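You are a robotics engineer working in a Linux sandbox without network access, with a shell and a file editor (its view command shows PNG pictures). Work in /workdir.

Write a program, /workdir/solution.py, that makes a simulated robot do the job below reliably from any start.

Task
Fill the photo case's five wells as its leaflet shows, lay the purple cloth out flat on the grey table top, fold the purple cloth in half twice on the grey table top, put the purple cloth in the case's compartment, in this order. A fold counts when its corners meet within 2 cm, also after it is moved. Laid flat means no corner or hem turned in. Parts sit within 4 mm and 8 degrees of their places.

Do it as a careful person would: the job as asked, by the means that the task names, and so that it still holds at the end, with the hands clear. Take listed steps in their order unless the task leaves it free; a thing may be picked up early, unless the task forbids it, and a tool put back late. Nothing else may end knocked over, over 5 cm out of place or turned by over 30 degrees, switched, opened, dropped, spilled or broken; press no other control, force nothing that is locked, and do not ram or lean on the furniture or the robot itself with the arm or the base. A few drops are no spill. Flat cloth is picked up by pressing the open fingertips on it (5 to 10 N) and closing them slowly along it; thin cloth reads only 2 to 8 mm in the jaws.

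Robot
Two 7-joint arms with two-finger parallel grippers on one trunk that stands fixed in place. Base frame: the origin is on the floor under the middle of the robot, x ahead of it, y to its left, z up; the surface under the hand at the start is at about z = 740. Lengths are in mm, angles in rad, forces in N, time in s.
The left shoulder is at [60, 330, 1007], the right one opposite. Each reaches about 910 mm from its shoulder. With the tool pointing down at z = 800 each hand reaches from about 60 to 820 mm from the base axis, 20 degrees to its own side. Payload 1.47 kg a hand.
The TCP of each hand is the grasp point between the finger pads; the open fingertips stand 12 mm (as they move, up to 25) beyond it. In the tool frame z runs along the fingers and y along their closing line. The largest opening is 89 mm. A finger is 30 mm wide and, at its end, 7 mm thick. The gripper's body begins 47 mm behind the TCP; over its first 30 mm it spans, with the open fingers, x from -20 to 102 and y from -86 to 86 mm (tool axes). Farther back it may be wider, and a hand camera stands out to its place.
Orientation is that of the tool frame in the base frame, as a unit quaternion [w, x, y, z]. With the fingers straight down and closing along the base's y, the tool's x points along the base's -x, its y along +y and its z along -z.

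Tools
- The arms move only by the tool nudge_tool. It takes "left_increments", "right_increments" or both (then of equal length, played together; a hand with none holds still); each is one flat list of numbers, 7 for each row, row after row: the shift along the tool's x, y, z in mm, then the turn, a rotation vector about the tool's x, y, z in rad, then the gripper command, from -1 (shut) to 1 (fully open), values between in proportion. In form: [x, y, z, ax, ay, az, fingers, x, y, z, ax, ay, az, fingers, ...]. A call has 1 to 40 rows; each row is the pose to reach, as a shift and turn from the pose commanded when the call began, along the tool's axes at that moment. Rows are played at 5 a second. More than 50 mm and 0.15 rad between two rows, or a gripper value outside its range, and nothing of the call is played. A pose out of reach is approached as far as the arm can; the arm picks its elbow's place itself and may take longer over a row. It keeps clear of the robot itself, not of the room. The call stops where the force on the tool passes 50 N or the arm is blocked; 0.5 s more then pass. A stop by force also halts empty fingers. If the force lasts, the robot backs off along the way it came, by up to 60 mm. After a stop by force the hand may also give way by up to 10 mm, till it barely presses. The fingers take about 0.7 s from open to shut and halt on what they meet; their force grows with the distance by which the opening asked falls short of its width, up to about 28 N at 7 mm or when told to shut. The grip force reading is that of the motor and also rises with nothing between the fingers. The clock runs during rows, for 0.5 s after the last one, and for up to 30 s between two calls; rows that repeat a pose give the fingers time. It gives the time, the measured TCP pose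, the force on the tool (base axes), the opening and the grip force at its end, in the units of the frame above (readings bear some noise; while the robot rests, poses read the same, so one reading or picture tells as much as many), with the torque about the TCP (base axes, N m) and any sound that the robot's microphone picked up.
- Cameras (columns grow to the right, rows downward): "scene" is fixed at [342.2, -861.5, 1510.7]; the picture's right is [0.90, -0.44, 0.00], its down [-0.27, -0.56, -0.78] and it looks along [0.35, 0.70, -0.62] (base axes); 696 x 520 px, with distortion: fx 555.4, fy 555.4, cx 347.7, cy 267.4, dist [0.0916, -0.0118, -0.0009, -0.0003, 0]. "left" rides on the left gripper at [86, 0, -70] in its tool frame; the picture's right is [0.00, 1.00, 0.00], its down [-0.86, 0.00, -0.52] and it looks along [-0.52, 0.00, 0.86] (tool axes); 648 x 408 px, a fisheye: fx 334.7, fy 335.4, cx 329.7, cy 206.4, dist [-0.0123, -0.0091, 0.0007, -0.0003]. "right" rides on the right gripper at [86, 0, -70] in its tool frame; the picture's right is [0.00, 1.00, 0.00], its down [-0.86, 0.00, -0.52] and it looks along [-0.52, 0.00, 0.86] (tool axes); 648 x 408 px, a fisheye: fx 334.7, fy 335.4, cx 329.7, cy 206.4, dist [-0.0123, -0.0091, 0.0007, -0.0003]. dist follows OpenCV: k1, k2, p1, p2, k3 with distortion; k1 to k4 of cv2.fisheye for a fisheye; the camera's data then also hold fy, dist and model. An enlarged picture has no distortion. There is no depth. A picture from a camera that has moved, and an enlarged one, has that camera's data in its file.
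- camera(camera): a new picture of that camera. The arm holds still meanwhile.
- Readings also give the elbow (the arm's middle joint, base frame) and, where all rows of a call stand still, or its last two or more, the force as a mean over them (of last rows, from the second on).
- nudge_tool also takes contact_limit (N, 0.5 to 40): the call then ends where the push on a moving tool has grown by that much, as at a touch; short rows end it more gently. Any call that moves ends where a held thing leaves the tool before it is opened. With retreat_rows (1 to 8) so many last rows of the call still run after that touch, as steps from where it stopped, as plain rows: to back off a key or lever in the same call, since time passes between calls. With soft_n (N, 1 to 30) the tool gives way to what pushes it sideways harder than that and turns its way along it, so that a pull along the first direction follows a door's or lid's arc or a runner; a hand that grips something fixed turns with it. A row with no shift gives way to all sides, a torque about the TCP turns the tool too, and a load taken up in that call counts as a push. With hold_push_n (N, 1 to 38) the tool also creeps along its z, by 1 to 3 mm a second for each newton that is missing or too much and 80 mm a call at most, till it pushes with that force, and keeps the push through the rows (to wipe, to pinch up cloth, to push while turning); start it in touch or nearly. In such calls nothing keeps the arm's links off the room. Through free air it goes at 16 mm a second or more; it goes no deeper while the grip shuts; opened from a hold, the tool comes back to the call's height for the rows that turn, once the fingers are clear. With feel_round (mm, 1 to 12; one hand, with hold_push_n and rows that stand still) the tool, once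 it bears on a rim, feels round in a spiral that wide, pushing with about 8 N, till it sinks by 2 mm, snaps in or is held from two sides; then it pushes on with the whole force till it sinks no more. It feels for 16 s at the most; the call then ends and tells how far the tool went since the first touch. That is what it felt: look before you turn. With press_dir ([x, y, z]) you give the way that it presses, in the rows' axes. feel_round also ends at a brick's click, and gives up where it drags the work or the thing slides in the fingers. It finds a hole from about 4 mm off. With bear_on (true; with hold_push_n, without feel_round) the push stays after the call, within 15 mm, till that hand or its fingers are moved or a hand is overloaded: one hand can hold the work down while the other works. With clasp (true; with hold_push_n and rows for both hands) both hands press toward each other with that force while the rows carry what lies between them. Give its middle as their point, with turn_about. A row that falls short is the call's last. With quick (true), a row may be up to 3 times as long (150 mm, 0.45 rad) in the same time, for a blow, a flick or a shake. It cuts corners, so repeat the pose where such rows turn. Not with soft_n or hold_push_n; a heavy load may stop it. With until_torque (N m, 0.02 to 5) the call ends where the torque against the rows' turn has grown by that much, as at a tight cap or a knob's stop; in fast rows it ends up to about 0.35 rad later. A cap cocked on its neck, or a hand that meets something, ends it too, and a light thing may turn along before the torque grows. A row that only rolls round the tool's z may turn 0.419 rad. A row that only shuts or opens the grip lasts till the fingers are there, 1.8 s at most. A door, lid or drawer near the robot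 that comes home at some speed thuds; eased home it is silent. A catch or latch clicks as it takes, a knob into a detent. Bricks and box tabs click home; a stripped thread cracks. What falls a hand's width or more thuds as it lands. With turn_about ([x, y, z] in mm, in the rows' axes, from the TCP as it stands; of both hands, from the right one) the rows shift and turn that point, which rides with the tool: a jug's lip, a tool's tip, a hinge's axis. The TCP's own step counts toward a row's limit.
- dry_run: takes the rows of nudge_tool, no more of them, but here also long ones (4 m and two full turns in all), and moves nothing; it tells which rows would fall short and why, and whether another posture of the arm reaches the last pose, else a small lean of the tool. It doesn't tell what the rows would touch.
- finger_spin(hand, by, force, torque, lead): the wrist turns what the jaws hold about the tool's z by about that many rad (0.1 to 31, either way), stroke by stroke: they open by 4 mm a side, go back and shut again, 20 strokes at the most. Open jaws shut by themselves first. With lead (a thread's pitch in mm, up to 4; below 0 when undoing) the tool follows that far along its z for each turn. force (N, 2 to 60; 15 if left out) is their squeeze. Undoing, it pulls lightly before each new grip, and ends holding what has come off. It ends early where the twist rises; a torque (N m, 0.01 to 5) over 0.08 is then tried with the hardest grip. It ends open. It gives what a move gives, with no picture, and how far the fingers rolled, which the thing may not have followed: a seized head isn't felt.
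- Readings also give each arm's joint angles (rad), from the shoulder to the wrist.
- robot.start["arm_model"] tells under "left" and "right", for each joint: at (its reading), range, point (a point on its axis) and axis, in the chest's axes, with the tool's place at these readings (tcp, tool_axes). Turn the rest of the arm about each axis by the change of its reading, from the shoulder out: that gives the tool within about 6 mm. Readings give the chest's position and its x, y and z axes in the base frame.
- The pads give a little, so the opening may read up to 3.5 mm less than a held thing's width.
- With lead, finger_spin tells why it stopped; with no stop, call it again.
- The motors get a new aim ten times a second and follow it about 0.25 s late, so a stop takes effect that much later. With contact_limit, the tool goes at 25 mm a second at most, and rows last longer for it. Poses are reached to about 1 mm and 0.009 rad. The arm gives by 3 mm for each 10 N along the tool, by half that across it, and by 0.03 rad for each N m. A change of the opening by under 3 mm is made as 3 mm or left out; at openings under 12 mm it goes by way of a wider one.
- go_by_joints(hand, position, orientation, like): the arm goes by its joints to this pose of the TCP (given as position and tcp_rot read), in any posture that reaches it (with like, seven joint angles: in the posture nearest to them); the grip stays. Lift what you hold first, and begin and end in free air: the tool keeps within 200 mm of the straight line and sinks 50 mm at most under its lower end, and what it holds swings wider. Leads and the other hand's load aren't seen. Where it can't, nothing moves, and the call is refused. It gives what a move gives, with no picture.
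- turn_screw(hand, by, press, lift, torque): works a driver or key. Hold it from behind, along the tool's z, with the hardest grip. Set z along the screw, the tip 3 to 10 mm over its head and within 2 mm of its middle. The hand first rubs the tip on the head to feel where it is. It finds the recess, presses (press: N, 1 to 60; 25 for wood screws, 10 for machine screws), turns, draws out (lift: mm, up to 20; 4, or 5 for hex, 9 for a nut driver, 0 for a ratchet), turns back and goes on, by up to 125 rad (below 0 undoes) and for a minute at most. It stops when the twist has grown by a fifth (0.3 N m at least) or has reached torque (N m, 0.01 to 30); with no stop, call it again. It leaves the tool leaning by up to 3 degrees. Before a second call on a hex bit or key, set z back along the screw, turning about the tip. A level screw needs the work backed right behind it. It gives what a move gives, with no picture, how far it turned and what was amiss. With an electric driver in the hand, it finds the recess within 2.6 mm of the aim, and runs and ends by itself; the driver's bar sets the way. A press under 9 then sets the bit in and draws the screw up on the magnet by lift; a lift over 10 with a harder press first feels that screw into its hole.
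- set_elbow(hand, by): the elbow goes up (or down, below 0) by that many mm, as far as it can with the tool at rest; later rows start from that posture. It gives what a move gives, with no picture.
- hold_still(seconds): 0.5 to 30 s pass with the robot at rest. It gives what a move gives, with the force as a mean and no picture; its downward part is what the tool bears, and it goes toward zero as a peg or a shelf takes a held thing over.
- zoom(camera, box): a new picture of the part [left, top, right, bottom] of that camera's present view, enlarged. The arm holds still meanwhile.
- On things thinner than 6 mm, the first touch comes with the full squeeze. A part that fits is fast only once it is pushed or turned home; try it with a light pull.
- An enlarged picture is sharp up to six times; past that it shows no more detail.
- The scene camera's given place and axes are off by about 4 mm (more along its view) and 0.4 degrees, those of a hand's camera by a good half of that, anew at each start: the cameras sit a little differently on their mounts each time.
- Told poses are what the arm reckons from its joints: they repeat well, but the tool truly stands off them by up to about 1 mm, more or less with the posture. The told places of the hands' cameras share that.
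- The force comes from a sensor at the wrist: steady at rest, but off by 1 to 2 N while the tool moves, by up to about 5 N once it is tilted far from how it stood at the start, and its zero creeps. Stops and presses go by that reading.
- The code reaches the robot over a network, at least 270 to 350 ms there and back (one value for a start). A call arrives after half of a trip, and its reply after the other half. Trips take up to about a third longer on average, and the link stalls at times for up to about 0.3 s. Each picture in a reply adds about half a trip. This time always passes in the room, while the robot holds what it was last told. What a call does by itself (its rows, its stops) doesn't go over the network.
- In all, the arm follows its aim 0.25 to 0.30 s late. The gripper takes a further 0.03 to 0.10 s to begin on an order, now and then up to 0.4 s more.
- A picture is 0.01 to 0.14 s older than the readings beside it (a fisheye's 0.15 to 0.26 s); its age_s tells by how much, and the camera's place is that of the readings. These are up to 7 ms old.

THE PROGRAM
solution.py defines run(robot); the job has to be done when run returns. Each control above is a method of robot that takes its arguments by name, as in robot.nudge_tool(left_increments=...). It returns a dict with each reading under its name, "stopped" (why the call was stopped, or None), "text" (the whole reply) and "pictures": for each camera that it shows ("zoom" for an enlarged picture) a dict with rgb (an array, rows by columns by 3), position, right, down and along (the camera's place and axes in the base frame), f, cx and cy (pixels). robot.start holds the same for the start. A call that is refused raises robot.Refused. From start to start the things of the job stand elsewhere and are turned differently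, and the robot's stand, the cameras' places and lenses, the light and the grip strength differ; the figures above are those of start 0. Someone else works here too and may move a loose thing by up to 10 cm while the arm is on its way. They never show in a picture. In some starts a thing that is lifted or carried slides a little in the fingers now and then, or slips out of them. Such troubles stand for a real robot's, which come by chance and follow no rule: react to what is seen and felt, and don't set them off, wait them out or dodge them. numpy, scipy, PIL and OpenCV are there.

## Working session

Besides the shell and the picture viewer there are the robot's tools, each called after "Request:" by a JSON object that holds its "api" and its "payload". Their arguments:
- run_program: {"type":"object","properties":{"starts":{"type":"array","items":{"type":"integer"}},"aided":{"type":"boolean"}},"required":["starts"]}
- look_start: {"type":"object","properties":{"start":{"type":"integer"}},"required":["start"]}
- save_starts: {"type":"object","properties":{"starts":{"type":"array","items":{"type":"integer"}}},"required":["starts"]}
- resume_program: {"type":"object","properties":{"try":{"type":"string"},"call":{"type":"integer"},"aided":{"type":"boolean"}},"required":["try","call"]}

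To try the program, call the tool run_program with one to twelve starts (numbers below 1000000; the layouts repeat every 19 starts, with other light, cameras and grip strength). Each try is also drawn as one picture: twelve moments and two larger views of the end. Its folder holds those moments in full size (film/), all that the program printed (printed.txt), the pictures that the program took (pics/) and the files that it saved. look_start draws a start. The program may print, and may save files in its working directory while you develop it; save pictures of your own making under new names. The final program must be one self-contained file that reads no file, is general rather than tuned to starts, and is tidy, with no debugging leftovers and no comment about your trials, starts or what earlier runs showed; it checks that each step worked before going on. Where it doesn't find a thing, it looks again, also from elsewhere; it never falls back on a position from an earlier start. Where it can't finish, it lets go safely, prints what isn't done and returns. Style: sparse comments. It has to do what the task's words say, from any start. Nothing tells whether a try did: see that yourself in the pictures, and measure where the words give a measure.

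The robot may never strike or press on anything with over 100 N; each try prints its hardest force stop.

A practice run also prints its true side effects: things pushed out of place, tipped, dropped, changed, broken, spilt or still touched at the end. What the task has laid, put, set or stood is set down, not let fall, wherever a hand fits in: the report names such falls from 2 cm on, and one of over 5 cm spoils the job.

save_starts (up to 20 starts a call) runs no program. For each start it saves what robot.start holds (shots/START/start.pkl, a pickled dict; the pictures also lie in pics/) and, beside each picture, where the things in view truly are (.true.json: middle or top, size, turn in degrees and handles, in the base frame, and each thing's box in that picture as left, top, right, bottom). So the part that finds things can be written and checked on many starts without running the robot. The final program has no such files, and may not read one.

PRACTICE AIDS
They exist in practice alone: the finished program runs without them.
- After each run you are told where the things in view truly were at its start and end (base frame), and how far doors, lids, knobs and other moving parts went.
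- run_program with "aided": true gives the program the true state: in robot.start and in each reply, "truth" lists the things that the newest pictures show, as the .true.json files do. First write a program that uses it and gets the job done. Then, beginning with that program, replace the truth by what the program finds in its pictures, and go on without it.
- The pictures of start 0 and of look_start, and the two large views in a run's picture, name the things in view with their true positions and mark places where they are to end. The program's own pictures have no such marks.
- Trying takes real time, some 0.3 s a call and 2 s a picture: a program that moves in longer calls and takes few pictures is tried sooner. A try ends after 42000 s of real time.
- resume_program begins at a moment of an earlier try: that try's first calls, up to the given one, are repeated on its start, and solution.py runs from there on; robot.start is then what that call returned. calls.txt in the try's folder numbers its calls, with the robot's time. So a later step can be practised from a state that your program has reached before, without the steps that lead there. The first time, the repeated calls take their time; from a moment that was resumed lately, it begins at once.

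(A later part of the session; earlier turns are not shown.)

```bash
cd /workdir; cat src/clothsee.py
```

```text
# ---------------------------------------------------------------- seeing the cloth

CLOTH_SIDE = 340.0


def fit_line(points):
    middle = points.mean(0)
    return middle, np.linalg.svd(points - middle, full_matrices=False)[2][0]


def crossing(first, second):
    steps = np.linalg.lstsq(np.array([first[1], -second[1]]).T, second[0] - first[0], rcond=None)[0]
    return first[0] + steps[0] * first[1]


class Tip:
    """A bend in the cloth's outline, outward or as a notch; `flaw` is near 0 for a crisp corner."""

    def __init__(self, outline, index, notch):
        self.index, self.notch = index, notch
        around = np.take(outline, np.arange(index - 35, index + 36), axis=0, mode="wrap")
        lines = fit_line(around[:26]), fit_line(around[-26:])
        self.sides = [line[1] * np.sign(line[1] @ (line[0] - outline[index])) for line in lines]
        self.angle = angle_between(*self.sides)
        self.xy = around[27 + np.argmin(around[27:44] @ sum(self.sides))]
        self.inside = around[35] + 22 * unit(around.mean(0) - around[35])
        self.blunt = min(norm(crossing(*lines) - self.xy), 40.0)
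        self.corner = crossing(*lines) if self.blunt < 12 else self.xy
        self.flaw = min(max(self.blunt - 4, 0) / 10 + max(abs(self.angle - 90) - 6, 0) / 15 + 4 * notch, 4)


class Silhouette:
    """The cloth as seen from above, on the plane at height z; its outline runs counter-clockwise in 2 mm steps."""

    def __init__(self, view, middle, z):
        grid = lattice(middle - 340, middle + 340, 1)
        self.view, self.low, self.z = view, grid[0, 0], z
        purple = np.uint8(likeness(view.tone(at(grid, z)), "sheen") > 0.7)
        self.mask = np.uint8(ndimage.binary_fill_holes(largest_blob(cv2.morphologyEx(purple, cv2.MORPH_CLOSE, disc(3)))))
        self.share = self.mask.sum() / CLOTH_SIDE ** 2
        if self.share < 0.03:
            return
        self.centre = grid[self.mask > 0].mean(0)
        self.depths = cv2.distanceTransform(self.mask, cv2.DIST_L2, 5) - cv2.distanceTransform(1 - self.mask, cv2.DIST_L2, 5)
        contour = max(cv2.findContours(self.mask, cv2.RETR_EXTERNAL, cv2.CHAIN_APPROX_NONE)[0], key=len)
        contour = ndimage.gaussian_filter1d(contour[:, 0] + self.low, 1.0, axis=0, mode="wrap")
        length = np.r_[0, np.cumsum(np.linalg.norm(np.diff(contour, axis=0), axis=1))]
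        self.outline = np.stack([np.interp(np.arange(length[-1], 0, -2.0), length, column) for column in contour.T], -1)
        bend = self.bends(20)
        self.tips = [Tip(self.outline, i, sign < 0) for sign in (1, -1)
                     for i in np.flatnonzero((sign * bend == ndimage.maximum_filter1d(sign * bend, 41, mode="wrap")) & (sign * bend > 35))]

    def bends(self, steps):
        """The degrees by which the outline turns left at each of its points, between chords of that many steps."""
        back, ahead = self.outline - np.roll(self.outline, steps, 0), np.roll(self.outline, -steps, 0) - self.outline
        return np.degrees(np.arctan2(dot(left_of(back.T).T, ahead), dot(back, ahead)))

    def between(self, first, second):
        return np.arange(first.index, first.index + (second.index - first.index) % len(self.outline)) % len(self.outline)

    def roughness(self, xy):
        """How much the shading varies on the cloth round that point: near 0 on a smooth sheet, 1 or more on a bunch."""
        grid = lattice(xy - 28, xy + 28, 1)
        slope = ndimage.gaussian_gradient_magnitude(np.nan_to_num(self.view.tone(at(grid, self.z))[..., 2]), 1.2)
        inside = self.depth(grid) > 5
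        return 4 * ramp(slope[inside], 0.008, 0.048).sum() / (inside.sum() + 1)

    def depth(self, points):
        """How far inside the outline the points lie."""
        column, row = np.moveaxis(np.clip(np.round(np.asarray(points)[..., :2] - self.low).astype(int), 0, 679), -1, 0)
        return self.depths[row, column]

    def bulge(self, first, second):
        """How far the outline strays from the straight line on its way from one tip to the other."""
        arc = self.outline[self.between(first, second)]
        return np.abs((first.corner - arc) @ left_of(unit(second.corner - first.corner))).max()

    @cached_property
    def edges(self):
        """Start and end of the four straight sides that fit the outline, counter-clockwise."""
        corners = cv2.boxPoints(cv2.minAreaRect(np.float32(self.outline))).astype(float)
        for _ in range(2):
            marks = np.linspace(corners, np.roll(corners, -1, 0), 31, axis=1)[:, 3:-3]
            lines = [fit_line(side) for side in self.outline[np.linalg.norm(marks[:, :, None] - self.outline, axis=3).argmin(2)]]
            corners = np.array([crossing(lines[k - 1], lines[k]) for k in range(4)])
        return np.stack([corners, np.roll(corners, -1, 0)], 1)

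    def overhangs(self):
        """The ways from the corners of the fitted sides to the outline's own tips."""
        corners = self.edges[:, :1]
        ways = self.outline - corners
        weights = np.exp(dot(ways, unit(corners - self.centre)) / 1.5)[..., None]
        return (weights * ways).sum(1) / weights.sum(1)

    def curls(self, other):
        """Each corner with the height of its tip, from the parallax against a picture from elsewhere."""
        corners = self.edges[:, 0]
        same = np.linalg.norm(corners[:, None] - other.edges[:, 0], axis=2).argmin(1)
        parallax = np.subtract(*[(corners - view.origin[:2]) / (view.origin[2] - self.z) for view in (other.view, self.view)])
        return list(zip(corners, dot(other.overhangs()[same] - self.overhangs(), parallax) / np.maximum(dot(parallax, parallax), 0.1)))

    def is_oblong(self, short, long, waves, blunt):
        """Whether the sides' lengths lie in these ranges, with the outline and the corners that near to them."""
        lengths = np.sort([length_of(edge) for edge in self.edges])
        depths = self.depth(np.linspace(self.edges[:, 0], self.edges[:, 1], 31))
        say("  oblong", lengths, np.abs(depths[4:-4]).max(), depths.max(), depths.min())
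        return (short[0] < lengths[0] and lengths[1] < short[1] and long[0] < lengths[2] and lengths[3] < long[1]
                and max(depths.max(), -depths[4:-4].min()) < waves and depths.min() > -blunt)

    def is_tucked(self):
        """Whether the top layer ends well short of a corner, and shades the layer below."""
        for corner, after, before in zip(self.edges[:, 0], self.edges[:, 1], np.roll(self.edges[:, 0], 1, 0)):
            inward = unit(unit(after - corner) + unit(before - corner))
            band = corner + np.arange(12, 36, 0.5)[:, None, None] * inward + np.linspace(-2, 2, 5)[:, None] * left_of(inward)
            shade = self.view.tone(at(band, self.z))[..., 2].mean(1)
            steps = np.nan_to_num(shade[6:] - shade[:-6]) * (self.depth(band[:-6, 2]) > 2)
            say("  step", steps.max() * 100)
            if steps.max() > 0.14:
                return True
        return False

    def inside(self, edge, inset, share=0.5):
        """The point that far in from an edge, at that share of its length."""
        along, foot = unit(edge[1] - edge[0]), edge[0] + share * (edge[1] - edge[0])
        return foot + (inset - self.depth(foot + np.outer(range(-25, 26, 5), along)).mean()) * left_of(along)

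    def edge_facing(self, ahead):
        return min(self.edges, key=lambda edge: abs(wrap(facing(edge) - ahead)))

    def matches(self, view, xy):
        """Whether the picture still shows this outline round that point."""
        grid = lattice(xy[:2] - 130, xy[:2] + 130, 3)
        tones, depth = np.array([view.tone(at(grid, self.z + rise)) for rise in (0, 12)]), self.depth(grid)
        telling = np.isfinite(tones[..., 0]).all(0) & (np.abs(depth) > 8) & (np.abs(depth) < 22)
        wrong = ((likeness(tones, "sheen") > 0.7) != (depth > 0)).all(0) & telling
        say("  match", wrong.sum(), telling.sum())
        return wrong.sum() <= 0.1 * telling.sum()


def clings(view, hand):
    """Whether cloth hides a good part of a finger pad."""
    pads = [hand.pos + skin([block + [[2], [-2]]], 4) @ hand.rot.T for block in finger_blocks(hand.width)[::4]]
    return any((likeness(view.tone(pad), "purple") > 0.7).mean() > 0.3 for pad in pads)


def length_of(edge):
    return norm(edge[1] - edge[0])


def facing(edge):
    return bearing(edge[1] - edge[0]) - 90
```

```bash
cd /workdir; sed -n 280,350p src/cloth.py; python3 build.py dev v/x_71.py; python3 -m py_compile solution.py && wc -l solution.py
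```

```text
    def spread(self, shape, whim, over, inset):
        """Take the two tips likeliest to be the ends of a hem, pull them taut and draw the cloth over the table, if `over` on its other face."""
        robot, grasps, sure = self.robot, [], set()
        for doubt, spots in self.hems(shape, inset):
            if norm(spots[0][0] - spots[1][0]) > 80 and min(shape.depth(xy) for xy, _ in spots) > 6:
                ways = self.planner.grasps(bearing(spots[1][0] - spots[0][0]) - 90 + 180 * over, 50,
                                           [(xy, closing + 180 * over) for xy, closing in spots])
                sure.update(ways if doubt < 1.0 and shape.share > 0.75 else [])
                cost = 3 * doubt + whim * self.chance.random()
                grasps += [(cost, grasp) for grasp in ways]
        sheet = Sheet(CLOTH_SIDE - 42, 328 - inset, 90, 18, SLANT if over else -SLANT, self.room.table)
        faults = [bearing(xy - shape.centre) for xy in shape.edges[:, 0] if shape.share > 0.8 and shape.depth(xy) < -14]

        def lure(centres, goal):
            return anywhere(centres, goal) + 1.5 * (not sheet.scraped(goal))

        def outlook(grasp, goal):
            """The table's edge opens tucked corners that trail; others had best end on the near side, to trail next time."""
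            return sum(3 + 3 * ramp(abs(wrap(fault + goal - grasp.ahead)), 110, 45) for fault in faults
                       if not (sheet.scraped(goal) and abs(wrap(fault - grasp.ahead)) > 90)) / max(len(faults), 1) ** 0.5

        def frames(grasp, end, goal):
            middle, span = grasp.middle + (60 if over else -60) * heading(grasp.ahead), grasp.span - 6
            return [grasp.start, grasp.frame(middle, grasp.ahead, 140, span),
                    *sheet.carry(grasp, middle, grasp.ahead, end, goal, span), *sheet.lay(grasp, end, goal)]

        way = self.planner.best_way(sorted(grasps, key=lambda item: item[0])[:120], sheet, lure, frames, outlook=outlook)
        if way is None:
            return False
        say("  neat", "OVER" if over else "same" if inset < 30 else "deep", way[2], [c for c, g in grasps if g is way[0]], min(c for c, g in grasps))
        grasp, end, self.ahead, route = way
        if not self.pinch(grasp, route):
            return True
        self.room.cloth = end - sheet.hang / 2 * heading(self.ahead)
        if self.carry(route, 1, -4) and grasp not in sure:
            apart = at(heading(self.ahead + 90), 0) * (470 - grasp.span) / 2
            robot.follow({hand: [(hand.pos + side * apart, None, None)] for hand, side in zip(grasp.hands, grasp.sides)},
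                         speed=20, settle=0, contact_limit=3)
            span = norm(robot.left.fingertips() - robot.right.fingertips()) - 4
            say("  span", span, [hand.width for hand in route])
            Spy.me.cloth()
            if all(map(holds_cloth, route)):
                better = self.way_down(grasp.hands, Sheet(span, sheet.hang - 65 * ramp(span - sheet.span, 40, 130), 90, 18, sheet.slant, sheet.table), lure)
                if better or span < sheet.span:
                    self.lay(better, 0, 50) if better else self.put_down()
                    return True
        self.lay(route, -4, 50)
        return True

    def draw_out(self, shape):
        """Take the cloth anywhere with one hand and lay it where there is room."""
        spots = lattice(shape.centre - 200, shape.centre + 200, 20).reshape(-1, 2)
        for xy in self.chance.permutation(spots[shape.depth(spots) > 25]):
            ahead = self.chance.uniform(0, 360)
            for grasp in self.planner.grasps(ahead, 44, [(xy, ahead)]):
                steered = self.planner.steer(grasp, [grasp.start, grasp.frame(xy, ahead, 300)])
                if steered:
                    if self.pinch(grasp, steered[1]):
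                        self.carry(steered[1], 1, 2)
                        self.put_down()
                    return
        raise GiveUp("the cloth cannot be reached")

    def is_flat(self, shape):
        return shape.share > 0.965 and shape.is_oblong((326, 350), (326, 350), 7, 11) and self.room.case.gap(shape.outline).min() > -3

    def flatten(self, shape, rounds=24):
        """Lay the cloth anew until it is flat. Pinches well inside a doubled edge take its top layer alone."""
        best, stale, over = 0.0, 0, False
        for _ in range(rounds):
            best, stale = (shape.share, 0) if shape.share > best + 0.04 else (best, stale + 1)
2541 lines
2540 solution.py
```

Request:
{"api": "run_program", "payload": {"starts": [380,381,382,383,385,389,390,393,395,396,397,398], "aided": true}}

```text
start 380: the program ran to its end; ended at 1092 s after 465 calls; force stops 0; side effects: none; picture: runs/072_start380/film.png
truly, at the start (base frame, mm): orange photo case middle [561.0, -133.0, 753.0], turned -84.0 degrees; puck light middle [625.0, -392.0, 765.0], turned -102.0 degrees; macro lens middle [380.0, -341.0, 768.0], turned -102.0 degrees; ball head middle [435.0, -373.0, 777.0], turned 132.0 degrees; putty pot middle [562.0, -387.0, 767.0], turned -48.0 degrees; lens spray middle [497.0, -365.0, 780.0], turned -102.0 degrees; purple cloth middle [423.0, 136.0, 759.0], its own corners [[456.0, 253.0, 741.0], [487.0, 131.0, 741.0], [344.0, 104.0, 741.0], [334.0, 107.0, 741.0]], 25% lying open; grey table top top [699.0, -10.0, 740.0], turned 90.0 degrees; case's compartment top [617.0, -127.0, 745.0], turned -84.0 degrees; narrow plywood board middle [510.0, -368.0, 744.0], turned -102.0 degrees
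truly, at the end (base frame, mm): orange photo case middle [561.0, -133.0, 753.0], turned -84.0 degrees; puck light middle [446.0, -77.0, 768.0], turned -61.0 degrees; macro lens middle [428.0, -146.0, 771.0], turned -72.0 degrees; ball head middle [486.0, -148.0, 780.0], turned -14.0 degrees; putty pot middle [433.0, -215.0, 770.0], turned -17.0 degrees; lens spray middle [492.0, -209.0, 783.0], turned -88.0 degrees; purple cloth middle [613.0, -123.0, 747.0], its own corners [[522.0, -47.0, 747.0], [528.0, -49.0, 746.0], [523.0, -51.0, 751.0], [526.0, -47.0, 750.0]], 27% lying open; grey table top top [699.0, -10.0, 740.0], turned 90.0 degrees; case's compartment top [617.0, -127.0, 745.0], turned -84.0 degrees; narrow plywood board middle [510.0, -368.0, 744.0], turned -102.0 degrees; cross coupler middle [645.0, -535.0, 753.0], turned -45.0 degrees; teal gear motor middle [645.0, -636.0, 758.0], turned -90.0 degrees
Done: the wells are filled and the cloth lies folded in the compartment.

start 381: the program ran to its end; ended at 756 s after 323 calls; force stops 0; side effects: none; picture: runs/072_start381/film.png
truly, at the start (base frame, mm): orange photo case middle [571.0, -289.0, 753.0], turned -99.0 degrees; puck light middle [624.0, -537.0, 765.0], turned -96.0 degrees; macro lens middle [376.0, -512.0, 768.0], turned -96.0 degrees; ball head middle [439.0, -519.0, 777.0], turned -96.0 degrees; putty pot middle [551.0, -530.0, 767.0], turned -96.0 degrees; lens spray middle [494.0, -524.0, 780.0], turned -96.0 degrees; purple cloth middle [436.0, -91.0, 761.0], its own corners [[423.0, 28.0, 741.0], [506.0, -63.0, 741.0], [377.0, -218.0, 740.0], [378.0, -183.0, 752.0]], 22% lying open; grey table top top [699.0, -160.0, 740.0], turned 90.0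 degrees; case's compartment top [627.0, -297.0, 745.0], turned -99.0 degrees; narrow plywood board middle [507.0, -525.0, 744.0], turned -96.0 degrees; cross coupler middle [645.0, -685.0, 753.0], turned -45.0 degrees
truly, at the end (base frame, mm): orange photo case middle [572.0, -289.0, 753.0], turned -99.0 degrees; puck light middle [474.0, -207.0, 768.0], turned -67.0 degrees; macro lens middle [439.0, -270.0, 771.0], turned -51.0 degrees; ball head middle [496.0, -286.0, 780.0], turned -97.0 degrees; putty pot middle [427.0, -340.0, 770.0], turned -50.0 degrees; lens spray middle [487.0, -348.0, 783.0], turned -51.0 degrees; purple cloth middle [628.0, -295.0, 747.0], its own corners [[718.0, -227.0, 749.0], [718.0, -226.0, 746.0], [723.0, -224.0, 747.0], [717.0, -225.0, 748.0]], 27% lying open; grey table top top [699.0, -160.0, 740.0], turned 90.0 degrees; case's compartment top [627.0, -298.0, 745.0], turned -99.0 degrees; narrow plywood board middle [507.0, -526.0, 744.0], turned -96.0 degrees
Done: the wells are filled and the cloth lies folded in the compartment.

start 382: the program ran to its end; ended at 928 s after 386 calls; force stops 0; side effects: none; picture: runs/072_start382/film.png
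truly, at the start (base frame, mm): orange photo case middle [480.0, -259.0, 753.0], turned -80.0 degrees; puck light middle [572.0, -470.0, 765.0], turned -87.0 degrees; macro lens middle [322.0, -484.0, 768.0], turned -87.0 degrees; ball head middle [386.0, -481.0, 777.0], turned -87.0 degrees; putty pot middle [462.0, -485.0, 767.0], turned -143.0 degrees; lens spray middle [414.0, -410.0, 762.0], turned -175.0 degrees; purple cloth middle [369.0, -31.0, 757.0], its own corners [[383.0, 95.0, 741.0], [422.0, -29.0, 741.0], [264.0, -122.0, 757.0], [232.0, -77.0, 723.0]], 29% lying open; grey table top top [648.0, -110.0, 740.0], turned 90.0 degrees; case's compartment top [535.0, -250.0, 745.0], turned -80.0 degrees; narrow plywood board middle [454.0, -477.0, 744.0], turned -87.0 degrees; cross coupler middle [595.0, -635.0, 753.0], turned -45.0 degrees; nylon spacer middle [690.0, -630.0, 758.0], turned -90.0 degrees; nylon spacer middle [690.0, -660.0, 758.0], turned -90.0 degrees; teal gear motor middle [595.0, -736.0, 758.0], turned -90.0 degrees; pin rack middle [690.0, -675.0, 747.0], turned -90.0 degrees; roller post middle [765.0, -608.0, 760.0], turned -90.0 degrees
truly, at the end (base frame, mm): orange photo case middle [480.0, -259.0, 753.0], turned -80.0 degrees; puck light middle [361.0, -211.0, 768.0], turned -57.0 degrees; macro lens middle [348.0, -282.0, 771.0], turned -42.0 degrees; ball head middle [406.0, -280.0, 780.0], turned -41.0 degrees; putty pot middle [359.0, -351.0, 770.0], turned -128.0 degrees; lens spray middle [418.0, -341.0, 783.0], turned 176.0 degrees; purple cloth middle [529.0, -248.0, 747.0], its own corners [[431.0, -181.0, 746.0], [437.0, -182.0, 746.0], [436.0, -181.0, 751.0], [435.0, -180.0, 750.0]], 26% lying open; grey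 table top top [648.0, -110.0, 740.0], turned 90.0 degrees; case's compartment top [535.0, -250.0, 745.0], turned -80.0 degrees; narrow plywood board middle [454.0, -477.0, 744.0], turned -87.0 degrees; cross coupler middle [595.0, -635.0, 753.0], turned -45.0 degrees
Done: the wells are filled and the cloth lies folded in the compartment.

start 383: the program ran to its end; ended at 985 s after 402 calls; force stops 0; side effects: none; picture: runs/072_start383/film.png
truly, at the start (base frame, mm): orange photo case middle [478.0, -64.0, 753.0], turned -26.0 degrees; puck light middle [455.0, -406.0, 765.0], turned -51.0 degrees; macro lens middle [288.0, -347.0, 768.0], turned 82.0 degrees; ball head middle [282.0, -410.0, 777.0], turned 7.0 degrees; putty pot middle [458.0, -302.0, 756.0], turned 6.0 degrees; lens spray middle [357.0, -366.0, 780.0], turned -177.0 degrees; purple cloth middle [359.0, 141.0, 759.0], its own corners [[376.0, 259.0, 741.0], [438.0, 158.0, 741.0], [296.0, 77.0, 762.0], [389.0, 100.0, 791.0]], 22% lying open; grey table top top [599.0, -10.0, 740.0], turned 90.0 degrees; case's compartment top [503.0, -13.0, 745.0], turned -26.0 degrees; narrow plywood board middle [405.0, -375.0, 744.0], turned -90.0 degrees
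truly, at the end (base frame, mm): orange photo case middle [476.0, -100.0, 753.0], turned -7.0 degrees; puck light middle [394.0, -197.0, 768.0], turned 11.0 degrees; macro lens middle [458.0, -231.0, 771.0], turned 84.0 degrees; ball head middle [473.0, -175.0, 780.0], turned 9.0 degrees; putty pot middle [527.0, -242.0, 770.0], turned -26.0 degrees; lens spray middle [535.0, -183.0, 783.0], turned -128.0 degrees; purple cloth middle [482.0, -41.0, 747.0], its own corners [[413.0, 50.0, 752.0], [415.0, 50.0, 753.0], [415.0, 51.0, 746.0], [412.0, 50.0, 746.0]], 26% lying open; grey table top top [599.0, -10.0, 740.0], turned 90.0 degrees; case's compartment top [483.0, -44.0, 745.0], turned -7.0 degrees; narrow plywood board middle [405.0, -375.0, 744.0], turned -90.0 degrees; cross coupler middle [545.0, -535.0, 753.0], turned -45.0 degrees; teal gear motor middle [545.0, -636.0, 758.0], turned -90.0 degrees; nylon spacer middle [640.0, -530.0, 758.0], turned -90.0 degrees; nylon spacer middle [640.0, -560.0, 758.0], turned -90.0 degrees; brass thumb nut middle [640.0, -590.0, 754.0], turned -90.0 degrees; pin rack middle [640.0, -575.0, 747.0], turned -90.0 degrees
truly, parts that move: door lever turns from 0 (shut) to 40 (open) degrees: -0 at the start, -0 to -0 on the way, -0 at the end
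Done: the wells are filled and the cloth lies folded in the compartment.

start 385: the program ran to its end; ended at 470 s after 215 calls; force stops 0; side effects: none; picture: runs/072_start385/film.png
truly, at the start (base frame, mm): orange photo case middle [382.0, -108.0, 753.0], turned 10.0 degrees; puck light middle [524.0, -384.0, 765.0], turned -105.0 degrees; macro lens middle [278.0, -398.0, 768.0], turned -89.0 degrees; ball head middle [353.0, -347.0, 777.0], turned 7.0 degrees; putty pot middle [453.0, -371.0, 767.0], turned -89.0 degrees; lens spray middle [396.0, -372.0, 780.0], turned -89.0 degrees; purple cloth middle [376.0, 159.0, 761.0], its own corners [[392.0, 261.0, 741.0], [427.0, 128.0, 741.0], [279.0, 91.0, 769.0], [278.0, 98.0, 741.0]], 24% lying open; grey table top top [599.0, -10.0, 740.0], turned 90.0 degrees; case's compartment top [372.0, -53.0, 745.0], turned 10.0 degrees; photo kit leaflet middle [811.0, -215.0, 873.0], turned -98.0 degrees; narrow plywood board middle [409.0, -372.0, 744.0], turned -89.0 degrees; nylon spacer middle [640.0, -530.0, 758.0], turned -90.0 degrees; cross coupler middle [545.0, -535.0, 753.0], turned -45.0 degrees; roller post middle [715.0, -508.0, 760.0], turned -90.0 degrees; nylon spacer middle [640.0, -560.0, 758.0], turned -90.0 degrees; roller post middle [715.0, -556.0, 760.0], turned -90.0 degrees
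truly, at the end (base frame, mm): orange photo case middle [382.0, -108.0, 753.0], turned 10.0 degrees; puck light middle [335.0, -226.0, 768.0], turned -75.0 degrees; macro lens middle [408.0, -239.0, 771.0], turned -115.0 degrees; ball head middle [595.0, -235.0, 768.0], turned -62.0 degrees; putty pot middle [453.0, -371.0, 767.0], turned -88.0 degrees; lens spray middle [426.0, -404.0, 760.0], turned 61.0 degrees; purple cloth middle [376.0, 159.0, 761.0], its own corners [[392.0, 261.0, 741.0], [427.0, 128.0, 741.0], [279.0, 91.0, 769.0], [278.0, 98.0, 741.0]], 24% lying open; grey table top top [599.0, -10.0, 740.0], turned 90.0 degrees; case's compartment top [372.0, -53.0, 745.0], turned 10.0 degrees; narrow plywood board middle [409.0, -372.0, 744.0], turned -88.0 degrees; cross coupler middle [545.0, -535.0, 753.0], turned -45.0 degrees; teal gear motor middle [545.0, -636.0, 758.0], turned -90.0 degrees; nylon spacer middle [640.0, -530.0, 758.0], turned -90.0 degrees; nylon spacer middle [640.0, -560.0, 758.0], turned -90.0 degrees; brass thumb nut middle [640.0, -590.0, 754.0], turned -90.0 degrees; pin rack middle [640.0, -575.0, 747.0], turned -90.0 degrees
Stopped: the ball head could not be put in its well. Not done: fill the wells, lay the cloth flat, fold the cloth, fold the cloth again, put the cloth in the compartment.

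start 389: the program ran to its end; ended at 2060 s after 745 calls; force stops 0; side effects: none; picture: runs/072_start389/film.png
truly, at the start (base frame, mm): orange photo case middle [425.0, -301.0, 753.0], turned -75.0 degrees; puck light middle [523.0, -525.0, 765.0], turned -90.0 degrees; macro lens middle [279.0, -502.0, 768.0], turned -112.0 degrees; ball head middle [337.0, -525.0, 777.0], turned -90.0 degrees; putty pot middle [449.0, -525.0, 767.0], turned -90.0 degrees; lens spray middle [352.0, -456.0, 751.0], turned 137.0 degrees; purple cloth middle [388.0, 1.0, 760.0], its own corners [[395.0, 116.0, 741.0], [452.0, -10.0, 741.0], [312.0, -42.0, 741.0], [317.0, -38.0, 741.0]], 23% lying open; grey table top top [599.0, -160.0, 740.0], turned 90.0 degrees; case's compartment top [479.0, -286.0, 745.0], turned -75.0 degrees; narrow plywood board middle [405.0, -525.0, 744.0], turned -90.0 degrees; cross coupler middle [545.0, -685.0, 753.0], turned -45.0 degrees; teal gear motor middle [545.0, -786.0, 758.0], turned -90.0 degrees
truly, at the end (base frame, mm): orange photo case middle [425.0, -301.0, 753.0], turned -75.0 degrees; puck light middle [303.0, -264.0, 768.0], turned -60.0 degrees; macro lens middle [296.0, -335.0, 771.0], turned -52.0 degrees; ball head middle [355.0, -328.0, 780.0], turned -45.0 degrees; putty pot middle [313.0, -404.0, 770.0], turned -76.0 degrees; lens spray middle [370.0, -388.0, 783.0], turned -101.0 degrees; purple cloth middle [473.0, -283.0, 747.0], its own corners [[374.0, -224.0, 754.0], [383.0, -230.0, 759.0], [370.0, -227.0, 746.0], [373.0, -225.0, 751.0]], 26% lying open; grey table top top [599.0, -160.0, 740.0], turned 90.0 degrees; case's compartment top [479.0, -286.0, 745.0], turned -75.0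 degrees; narrow plywood board middle [405.0, -525.0, 744.0], turned -90.0 degrees; cross coupler middle [545.0, -685.0, 753.0], turned -45.0 degrees
Stopped: CAP. Not done: put the cloth in the compartment.

start 390: the program ran to its end; ended at 918 s after 367 calls; force stops 0; side effects: none; picture: runs/072_start390/film.png
truly, at the start (base frame, mm): orange photo case middle [591.0, -153.0, 753.0], turned 4.0 degrees; puck light middle [573.0, -442.0, 765.0], turned -121.0 degrees; macro lens middle [329.0, -397.0, 768.0], turned -96.0 degrees; ball head middle [392.0, -403.0, 777.0], turned -96.0 degrees; putty pot middle [504.0, -414.0, 767.0], turned -96.0 degrees; lens spray middle [447.0, -409.0, 780.0], turned -96.0 degrees; purple cloth middle [421.0, -7.0, 762.0], its own corners [[401.0, 100.0, 741.0], [488.0, 17.0, 741.0], [364.0, -54.0, 741.0], [450.0, -75.0, 767.0]], 20% lying open; grey table top top [649.0, -60.0, 740.0], turned 90.0 degrees; case's compartment top [588.0, -97.0, 745.0], turned 4.0 degrees; narrow plywood board middle [460.0, -410.0, 744.0], turned -96.0 degrees; cross coupler middle [595.0, -585.0, 753.0], turned -45.0 degrees; nylon spacer middle [690.0, -580.0, 758.0], turned -90.0 degrees; nylon spacer middle [690.0, -610.0, 758.0], turned -90.0 degrees; roller post middle [765.0, -558.0, 760.0], turned -90.0 degrees; pin rack middle [690.0, -625.0, 747.0], turned -90.0 degrees; brass thumb nut middle [690.0, -640.0, 754.0], turned -90.0 degrees
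truly, at the end (base frame, mm): orange photo case middle [591.0, -153.0, 753.0], turned 4.0 degrees; puck light middle [531.0, -265.0, 768.0], turned -91.0 degrees; macro lens middle [601.0, -287.0, 771.0], turned -95.0 degrees; ball head middle [603.0, -229.0, 780.0], turned -53.0 degrees; putty pot middle [671.0, -284.0, 770.0], turned -96.0 degrees; lens spray middle [666.0, -224.0, 783.0], turned -81.0 degrees; purple cloth middle [583.0, -99.0, 747.0], its own corners [[494.0, -24.0, 746.0], [500.0, -28.0, 750.0], [496.0, -22.0, 749.0], [500.0, -25.0, 747.0]], 26% lying open; grey table top top [649.0, -60.0, 740.0], turned 90.0 degrees; case's compartment top [588.0, -97.0, 745.0], turned 4.0 degrees; narrow plywood board middle [460.0, -410.0, 744.0], turned -96.0 degrees; cross coupler middle [595.0, -585.0, 753.0], turned -45.0 degrees; teal gear motor middle [595.0, -686.0, 758.0], turned -90.0 degrees; nylon spacer middle [690.0, -580.0, 758.0], turned -90.0 degrees
Done: the wells are filled and the cloth lies folded in the compartment.

start 393: the program ran to its end; ended at 1045 s after 414 calls; force stops 0; side effects: none; picture: runs/072_start393/film.png
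truly, at the start (base frame, mm): orange photo case middle [437.0, -180.0, 753.0], turned -95.0 degrees; puck light middle [522.0, -393.0, 765.0], turned -111.0 degrees; macro lens middle [273.0, -375.0, 768.0], turned -90.0 degrees; ball head middle [337.0, -375.0, 777.0], turned -90.0 degrees; putty pot middle [448.0, -403.0, 767.0], turned -139.0 degrees; lens spray middle [362.0, -307.0, 762.0], turned -140.0 degrees; purple cloth middle [389.0, 92.0, 757.0], its own corners [[389.0, 211.0, 741.0], [443.0, 95.0, 741.0], [311.0, -6.0, 789.0], [334.0, 15.0, 753.0]], 22% lying open; grey table top top [599.0, -10.0, 740.0], turned 90.0 degrees; case's compartment top [493.0, -184.0, 745.0], turned -95.0 degrees; narrow plywood board middle [405.0, -375.0, 744.0], turned -90.0 degrees
truly, at the end (base frame, mm): orange photo case middle [437.0, -180.0, 753.0], turned -95.0 degrees; puck light middle [334.0, -104.0, 768.0], turned -51.0 degrees; macro lens middle [304.0, -169.0, 771.0], turned -89.0 degrees; ball head middle [361.0, -182.0, 780.0], turned -60.0 degrees; putty pot middle [298.0, -238.0, 770.0], turned -108.0 degrees; lens spray middle [357.0, -244.0, 783.0], turned -125.0 degrees; purple cloth middle [489.0, -182.0, 747.0], its own corners [[413.0, -93.0, 746.0], [418.0, -93.0, 746.0], [416.0, -96.0, 748.0], [417.0, -93.0, 748.0]], 26% lying open; grey table top top [599.0, -10.0, 740.0], turned 90.0 degrees; case's compartment top [493.0, -184.0, 745.0], turned -95.0 degrees; narrow plywood board middle [405.0, -375.0, 744.0], turned -90.0 degrees; cross coupler middle [545.0, -535.0, 753.0], turned -45.0 degrees; teal gear motor middle [545.0, -636.0, 758.0], turned -90.0 degrees; nylon spacer middle [640.0, -530.0, 758.0], turned -90.0 degrees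; nylon spacer middle [640.0, -560.0, 758.0], turned -90.0 degrees; brass thumb nut middle [640.0, -590.0, 754.0], turned -90.0 degrees; pin rack middle [640.0, -575.0, 747.0], turned -90.0 degrees
Done: the wells are filled and the cloth lies folded in the compartment.

start 395: the program ran to its end; ended at 308 s after 145 calls; force stops 0; side effects: pk head on the floor; picture: runs/072_start395/film.png
truly, at the start (base frame, mm): orange photo case middle [464.0, -128.0, 753.0], turned 73.0 degrees; puck light middle [508.0, -393.0, 765.0], turned 83.0 degrees; macro lens middle [275.0, -355.0, 768.0], turned -94.0 degrees; ball head middle [339.0, -359.0, 777.0], turned -94.0 degrees; putty pot middle [435.0, -331.0, 767.0], turned 94.0 degrees; lens spray middle [400.0, -385.0, 780.0], turned -83.0 degrees; purple cloth middle [334.0, 171.0, 757.0], its own corners [[360.0, 288.0, 741.0], [392.0, 157.0, 740.0], [214.0, 107.0, 767.0], [235.0, 119.0, 741.0]], 27% lying open; grey table top top [599.0, -10.0, 740.0], turned 90.0 degrees; case's compartment top [411.0, -112.0, 745.0], turned 73.0 degrees; narrow plywood board middle [406.0, -364.0, 744.0], turned -94.0 degrees
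truly, at the end (base frame, mm): orange photo case middle [464.0, -128.0, 753.0], turned 73.0 degrees; puck light middle [548.0, -225.0, 768.0], turned 98.0 degrees; macro lens middle [593.0, -167.0, 771.0], turned -64.0 degrees; ball head middle [267.0, -182.0, 28.0], turned 147.0 degrees; putty pot middle [435.0, -331.0, 767.0], turned 94.0 degrees; lens spray middle [400.0, -385.0, 780.0], turned -83.0 degrees; purple cloth middle [334.0, 171.0, 757.0], its own corners [[360.0, 288.0, 741.0], [392.0, 157.0, 740.0], [214.0, 107.0, 767.0], [235.0, 119.0, 741.0]], 27% lying open; grey table top top [599.0, -10.0, 740.0], turned 90.0 degrees; case's compartment top [411.0, -112.0, 745.0], turned 73.0 degrees; narrow plywood board middle [406.0, -364.0, 744.0], turned -94.0 degrees; cross coupler middle [545.0, -535.0, 753.0], turned -45.0 degrees; teal gear motor middle [545.0, -636.0, 758.0], turned -90.0 degrees; nylon spacer middle [640.0, -530.0, 758.0], turned -90.0 degrees; nylon spacer middle [640.0, -560.0, 758.0], turned -90.0 degrees; brass thumb nut middle [640.0, -590.0, 754.0], turned -90.0 degrees; pin rack middle [640.0, -575.0, 747.0], turned -90.0 degrees
Stopped: the ball head was not found. Not done: fill the wells, lay the cloth flat, fold the cloth, fold the cloth again, put the cloth in the compartment.

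start 396: the program ran to its end; ended at 967 s after 399 calls; force stops 0; side effects: none; picture: runs/072_start396/film.png
truly, at the start (base frame, mm): orange photo case middle [555.0, -127.0, 753.0], turned -6.0 degrees; puck light middle [572.0, -394.0, 765.0], turned -95.0 degrees; macro lens middle [323.0, -372.0, 768.0], turned -95.0 degrees; ball head middle [379.0, -342.0, 777.0], turned -60.0 degrees; putty pot middle [498.0, -388.0, 767.0], turned -95.0 degrees; lens spray middle [432.0, -392.0, 780.0], turned -73.0 degrees; purple cloth middle [402.0, 188.0, 758.0], its own corners [[429.0, 295.0, 741.0], [469.0, 169.0, 742.0], [283.0, 91.0, 741.0], [383.0, 119.0, 768.0]], 21% lying open; grey table top top [649.0, -10.0, 740.0], turned 90.0 degrees; case's compartment top [561.0, -72.0, 745.0], turned -6.0 degrees; narrow plywood board middle [455.0, -384.0, 744.0], turned -95.0 degrees; photo kit leaflet middle [850.0, -112.0, 873.0], turned -101.0 degrees; cross coupler middle [595.0, -535.0, 753.0], turned -45.0 degrees
truly, at the end (base frame, mm): orange photo case middle [555.0, -127.0, 753.0], turned -6.0 degrees; puck light middle [476.0, -228.0, 768.0], turned -65.0 degrees; macro lens middle [542.0, -260.0, 771.0], turned -96.0 degrees; ball head middle [556.0, -203.0, 780.0], turned -61.0 degrees; putty pot middle [611.0, -268.0, 770.0], turned -93.0 degrees; lens spray middle [617.0, -210.0, 783.0], turned -59.0 degrees; purple cloth middle [562.0, -74.0, 747.0], its own corners [[653.0, -3.0, 746.0], [650.0, 0.0, 746.0], [651.0, 0.0, 751.0], [652.0, -3.0, 756.0]], 26% lying open; grey table top top [649.0, -10.0, 740.0], turned 90.0 degrees; case's compartment top [561.0, -72.0, 745.0], turned -6.0 degrees; narrow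 plywood board middle [455.0, -384.0, 744.0], turned -95.0 degrees; cross coupler middle [595.0, -535.0, 753.0], turned -45.0 degrees; teal gear motor middle [595.0, -636.0, 758.0], turned -90.0 degrees; nylon spacer middle [690.0, -530.0, 758.0], turned -90.0 degrees; nylon spacer middle [690.0, -560.0, 758.0], turned -90.0 degrees
Done: the wells are filled and the cloth lies folded in the compartment.

start 397: the program ran to its end; ended at 831 s after 349 calls; force stops 0; side effects: none; picture: runs/072_start397/film.png
truly, at the start (base frame, mm): orange photo case middle [557.0, -100.0, 753.0], turned -78.0 degrees; puck light middle [578.0, -294.0, 765.0], turned 83.0 degrees; macro lens middle [323.0, -325.0, 768.0], turned -90.0 degrees; ball head middle [387.0, -325.0, 777.0], turned -90.0 degrees; putty pot middle [442.0, -264.0, 756.0], turned -174.0 degrees; lens spray middle [472.0, -341.0, 780.0], turned -49.0 degrees; purple cloth middle [453.0, 97.0, 759.0], its own corners [[447.0, 213.0, 741.0], [514.0, 94.0, 742.0], [367.0, -1.0, 741.0], [404.0, 4.0, 796.0]], 22% lying open; grey table top top [648.0, 40.0, 740.0], turned 90.0 degrees; case's compartment top [612.0, -88.0, 745.0], turned -78.0 degrees; narrow plywood board middle [455.0, -325.0, 744.0], turned -90.0 degrees
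truly, at the end (base frame, mm): orange photo case middle [557.0, -100.0, 753.0], turned -78.0 degrees; puck light middle [436.0, -57.0, 768.0], turned 128.0 degrees; macro lens middle [427.0, -128.0, 771.0], turned -90.0 degrees; ball head middle [486.0, -124.0, 780.0], turned -28.0 degrees; putty pot middle [442.0, -198.0, 770.0], turned -48.0 degrees; lens spray middle [498.0, -184.0, 783.0], turned -35.0 degrees; purple cloth middle [600.0, -87.0, 747.0], its own corners [[496.0, -33.0, 748.0], [497.0, -35.0, 747.0], [499.0, -36.0, 746.0], [498.0, -37.0, 749.0]], 27% lying open; grey table top top [648.0, 40.0, 740.0], turned 90.0 degrees; case's compartment top [612.0, -88.0, 745.0], turned -78.0 degrees; narrow plywood board middle [455.0, -325.0, 744.0], turned -90.0 degrees; cross coupler middle [595.0, -485.0, 753.0], turned -45.0 degrees; teal gear motor middle [595.0, -586.0, 758.0], turned -90.0 degrees; nylon spacer middle [690.0, -480.0, 758.0], turned -90.0 degrees; nylon spacer middle [690.0, -510.0, 758.0], turned -90.0 degrees; brass thumb nut middle [690.0, -540.0, 754.0], turned -90.0 degrees; pin rack middle [690.0, -525.0, 747.0], turned -90.0 degrees
Done: the wells are filled and the cloth lies folded in the compartment.

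start 398: the program ran to its end; ended at 764 s after 325 calls; force stops 0; side effects: none; picture: runs/072_start398/film.png
truly, at the start (base frame, mm): orange photo case middle [560.0, -205.0, 753.0], turned -80.0 degrees; puck light middle [673.0, -425.0, 765.0], turned -90.0 degrees; macro lens middle [423.0, -425.0, 768.0], turned -90.0 degrees; ball head middle [503.0, -445.0, 777.0], turned -176.0 degrees; putty pot middle [599.0, -436.0, 767.0], turned -134.0 degrees; lens spray middle [525.0, -399.0, 780.0], turned -179.0 degrees; purple cloth middle [487.0, 62.0, 758.0], its own corners [[499.0, 198.0, 741.0], [534.0, 68.0, 741.0], [380.0, 5.0, 761.0], [390.0, 9.0, 741.0]], 23% lying open; grey table top top [749.0, -60.0, 740.0], turned 90.0 degrees; case's compartment top [616.0, -196.0, 745.0], turned -80.0 degrees; narrow plywood board middle [555.0, -425.0, 744.0], turned -90.0 degrees; cross coupler middle [695.0, -585.0, 753.0], turned -45.0 degrees; nylon spacer middle [790.0, -580.0, 758.0], turned -90.0 degrees; teal gear motor middle [695.0, -686.0, 758.0], turned -90.0 degrees; nylon spacer middle [790.0, -610.0, 758.0], turned -90.0 degrees
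truly, at the end (base frame, mm): orange photo case middle [561.0, -206.0, 753.0], turned -80.0 degrees; puck light middle [443.0, -157.0, 768.0], turned -45.0 degrees; macro lens middle [429.0, -229.0, 771.0], turned -59.0 degrees; ball head middle [488.0, -227.0, 780.0], turned -116.0 degrees; putty pot middle [439.0, -298.0, 770.0], turned -104.0 degrees; lens spray middle [498.0, -288.0, 783.0], turned -164.0 degrees; purple cloth middle [605.0, -197.0, 747.0], its own corners [[505.0, -134.0, 748.0], [528.0, -147.0, 746.0], [507.0, -135.0, 746.0], [510.0, -143.0, 756.0]], 26% lying open; grey table top top [749.0, -60.0, 740.0], turned 90.0 degrees; case's compartment top [616.0, -196.0, 745.0], turned -80.0 degrees; narrow plywood board middle [555.0, -425.0, 744.0], turned -90.0 degrees
Done: the wells are filled and the cloth lies folded in the compartment.
```

```bash
cd /workdir; cat runs/072_start395/log.txt | cut -c1-260 | tail -70
```

```text
[101] {right: 13} real=5.7/242 t=203.2 R[398.7,-266.0,1128.5] F[-0.1,0.3,-0.3] w88.3 q[0.5,-0.4,-0.1,2.0,-0.3,1.7,2.0]
[102] camera {camera: right} real=1.6/243
  spotted ball head [([435.0, -329.0], 12), ([590.0, -167.0], 32)]
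  spotted putty pot [([436.0, -331.0], 82)]
  spotted lens spray [([401.0, -385.0], 56)]
[103] {right: 7} real=1.9/246 t=206.4 R[437.2,-318.9,892.6] F[-0.1,0.5,-0.2] w88.3 q[0.4,-0.2,-0.3,2.5,-0.1,0.9,1.9]
[104] zoom {camera: right, box: [217.0, 50.0, 442.0, 273.0]} real=1.0/247
[105] {right: 10} real=2.0/249 t=209.7 R[425.5,-322.1,892.7] F[-0.1,0.3,-0.1] w88.3 q[0.5,-0.3,-0.5,2.5,-0.2,0.9,0.7]
[106] zoom {camera: right, box: [218.0, 46.0, 444.0, 269.0]} real=1.1/250
  inspect ball head [434.0, -328.5, 768.1] 165.1 39.3 [267.0, -182.0, 28.0]
[107] {right: 6} real=2.8/255 t=214.6 R[580.1,-166.2,912.3] F[0.1,0.2,0.0] w88.3 q[0.6,0.3,-0.4,1.8,0.1,1.0,0.5]
[108] zoom {camera: right, box: [215.0, 49.0, 440.0, 272.0]} real=1.3/256
[109] {right: 10} real=2.4/259 t=218.7 R[584.3,-176.5,911.9] F[0.0,0.2,0.0] w88.3 q[0.5,0.3,-0.2,1.8,0.1,1.0,-0.7]
[110] zoom {camera: right, box: [216.0, 48.0, 442.0, 271.0]} real=1.2/260
  inspect ball head [592.8, -166.9, 788.5] 153.8 48.9 [267.0, -182.0, 28.0]
[111] {right: 7} real=4.8/273 t=226.6 R[497.9,-73.7,1130.0] F[0.2,0.3,0.0] w88.3 q[0.5,0.0,-0.1,1.6,0.2,1.4,-1.2]
[112] camera {camera: right} real=1.5/274
  spotted ball head [([590.0, -174.0], 26)]
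  spotted putty pot [([432.0, -329.0], 72)]
  spotted lens spray [([396.0, -385.0], 67)]
[113] {right: 7} real=1.8/277 t=229.7 R[587.0,-184.7,907.5] F[-0.3,0.5,-0.1] w88.3 q[0.5,0.3,-0.2,1.8,0.1,1.0,-1.1]
[114] zoom {camera: right, box: [217.0, 48.0, 445.0, 273.0]} real=1.0/278
[115] {right: 10} real=1.9/279 t=233.0 R[579.8,-175.5,909.7] F[0.0,0.1,-0.1] w88.3 q[0.6,0.3,-0.4,1.8,0.1,1.0,0.1]
[116] zoom {camera: right, box: [217.0, 48.0, 443.0, 271.0]} real=1.2/281
  inspect ball head [593.4, -166.5, 789.7] 155.7 53.6 [267.0, -182.0, 28.0]
[117] {right: 12} real=4.7/291 t=241.5 R[439.2,-273.3,1128.8] F[0.1,0.3,-0.2] w88.3 q[0.6,-0.4,-0.5,1.9,0.1,1.5,-1.4]
[118] camera {camera: right} real=1.3/292
  spotted ball head [([598.0, -162.0], 42)]
  spotted putty pot [([434.0, -328.0], 77)]
  spotted lens spray [([398.0, -385.0], 64)]
[119] {right: 8} real=2.1/295 t=245.0 R[597.7,-172.2,908.5] F[0.1,0.1,-0.1] w88.3 q[0.6,0.4,-0.4,1.7,0.2,1.1,-1.6]
[120] zoom {camera: right, box: [220.0, 50.0, 446.0, 273.0]} real=1.0/296
[121] {right: 10} real=2.0/298 t=248.3 R[587.6,-167.5,910.2] F[-0.1,-0.1,-0.2] w88.3 q[0.8,0.4,-0.6,1.8,0.2,1.0,-0.4]
[122] zoom {camera: right, box: [216.0, 48.0, 441.0, 270.0]} real=1.1/299
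  inspect ball head [589.8, -166.0, 766.9] 171.6 51.5 [267.0, -182.0, 28.0]
[123] {right: 7} real=3.0/305 t=253.5 R[416.9,-210.9,1127.6] F[0.1,0.0,-0.3] w88.3 q[0.9,-0.6,-0.4,2.1,-0.3,1.3,0.6]
[124] camera {camera: right} real=1.3/306
  spotted ball head [([636.0, -534.0], 44), ([641.0, -536.0], 43), ([454.0, -310.0], 13), ([587.0, -167.0], 42)]
  spotted putty pot [([434.0, -328.0], 75)]
  spotted lens spray [([398.0, -386.0], 55)]
[125] {right: 12} real=2.5/310 t=257.8 R[626.4,-527.5,870.8] F[0.1,-0.2,-0.4] w88.3 q[0.3,0.7,-0.8,1.6,0.6,1.1,0.0]
[126] zoom {camera: right, box: [214.0, 46.0, 439.0, 269.0]} real=1.5/312
[127] {right: 11} real=2.2/314 t=261.3 R[626.8,-539.4,870.1] F[0.0,0.1,-0.1] w88.3 q[0.1,0.6,-0.6,1.6,0.4,1.1,-1.2]
[128] zoom {camera: right, box: [217.0, 48.0, 443.0, 271.0]} real=1.2/315
  inspect ball head [645.4, -541.8, 759.2] 59.9 39.5 [267.0, -182.0, 28.0]
[129] {right: 3} real=3.6/324 t=267.6 R[631.9,-542.3,869.9] F[0.1,-0.1,-0.3] w88.3 q[0.1,0.7,-0.6,1.5,0.4,1.1,-1.2]
[130] zoom {camera: right, box: [216.0, 48.0, 442.0, 271.0]} real=1.2/325
[131] {right: 11} real=2.1/327 t=271.1 R[631.4,-529.0,870.0] F[0.2,-0.1,-0.2] w88.3 q[0.3,0.7,-0.8,1.5,0.6,1.1,-0.0]
[132] zoom {camera: right, box: [216.0, 46.0, 443.0, 269.0]} real=1.1/328
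  inspect ball head [645.6, -540.8, 761.3] 68.5 41.6 [267.0, -182.0, 28.0]
[133] {right: 8} real=4.3/341 t=278.9 R[444.1,-306.0,892.0] F[-0.1,0.0,-0.4] w88.3 q[1.0,-0.3,-0.9,2.5,-0.3,0.9,0.6]
[134] zoom {camera: right, box: [218.0, 49.0, 444.0, 272.0]} real=1.4/343
[135] {right: 10} real=2.4/345 t=282.1 R[448.2,-319.2,891.9] F[0.2,0.2,-0.5] w88.3 q[1.2,-0.4,-1.1,2.4,-0.5,0.9,-0.6]
[136] zoom {camera: right, box: [215.0, 47.0, 442.0, 271.0]} real=1.0/346
  inspect ball head [454.3, -309.6, 777.0] 0.0 0.0 [267.0, -182.0, 28.0]
[137] {right: 6} real=2.2/351 t=286.1 R[583.7,-177.2,909.0] F[0.2,0.3,-0.3] w88.3 q[2.5,-0.6,-2.0,1.8,-0.6,1.1,-0.6]
[138] zoom {camera: right, box: [217.0, 48.0, 443.0, 272.0]} real=1.0/352
[139] {right: 10} real=2.0/354 t=289.4 R[575.4,-167.8,909.4] F[0.2,0.1,-0.3] w88.3 q[2.7,-0.4,-2.2,1.8,-0.4,1.1,0.6]
[140] zoom {camera: right, box: [216.0, 47.0, 442.0, 271.0]} real=1.0/355
  inspect ball head [593.5, -169.4, 769.7] 169.2 55.9 [267.0, -182.0, 28.0]
[141] {right: 13} real=6.5/372 t=298.9 R[399.2,-267.7,1127.6] F[0.0,-0.1,-0.5] w88.3 q[2.5,0.6,-2.4,2.0,0.1,1.6,1.5]
[142] set_elbow {hand: right, by: 24.176652575247658} real=1.7/374 t=300.5 R[399.3,-267.7,1128.0] F[0.0,-0.1,-0.3] w88.3 q[3.0,0.4,-2.8,2.0,-0.1,1.6,1.8]
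[143] go_by_joints {hand: right, position: [399.2, -267.7, 1127.6], orientation: [np.float64(0.09102061850540172), np.float64(0.701158830464688), np.float64(-0.701158830464688), np.float64(0.09202084508238415)], like: [0.35814403381918625, -0.3731336228321223,
[144] camera {camera: right} real=1.1/378
  spotted ball head [([584.0, -177.0], 31)]
  spotted putty pot [([436.0, -331.0], 82)]
  spotted lens spray [([400.0, -385.0], 58)]
STOPPED the ball head was not found
[145] {left: 5, right: 5} real=1.9/381 t=307.4 L[370.1,429.8,1032.6] F[-0.4,-0.2,-0.5] w88.7 q[0.3,-0.6,-0.4,2.3,-0.3,1.4,-1.8] R[368.8,-429.9,1032.2] F[0.0,0.2,-0.2] w88.3 q[0.2,-0.6,-0.4,2.3,-0.2,1.4,1.7]
END 0 307.4
```

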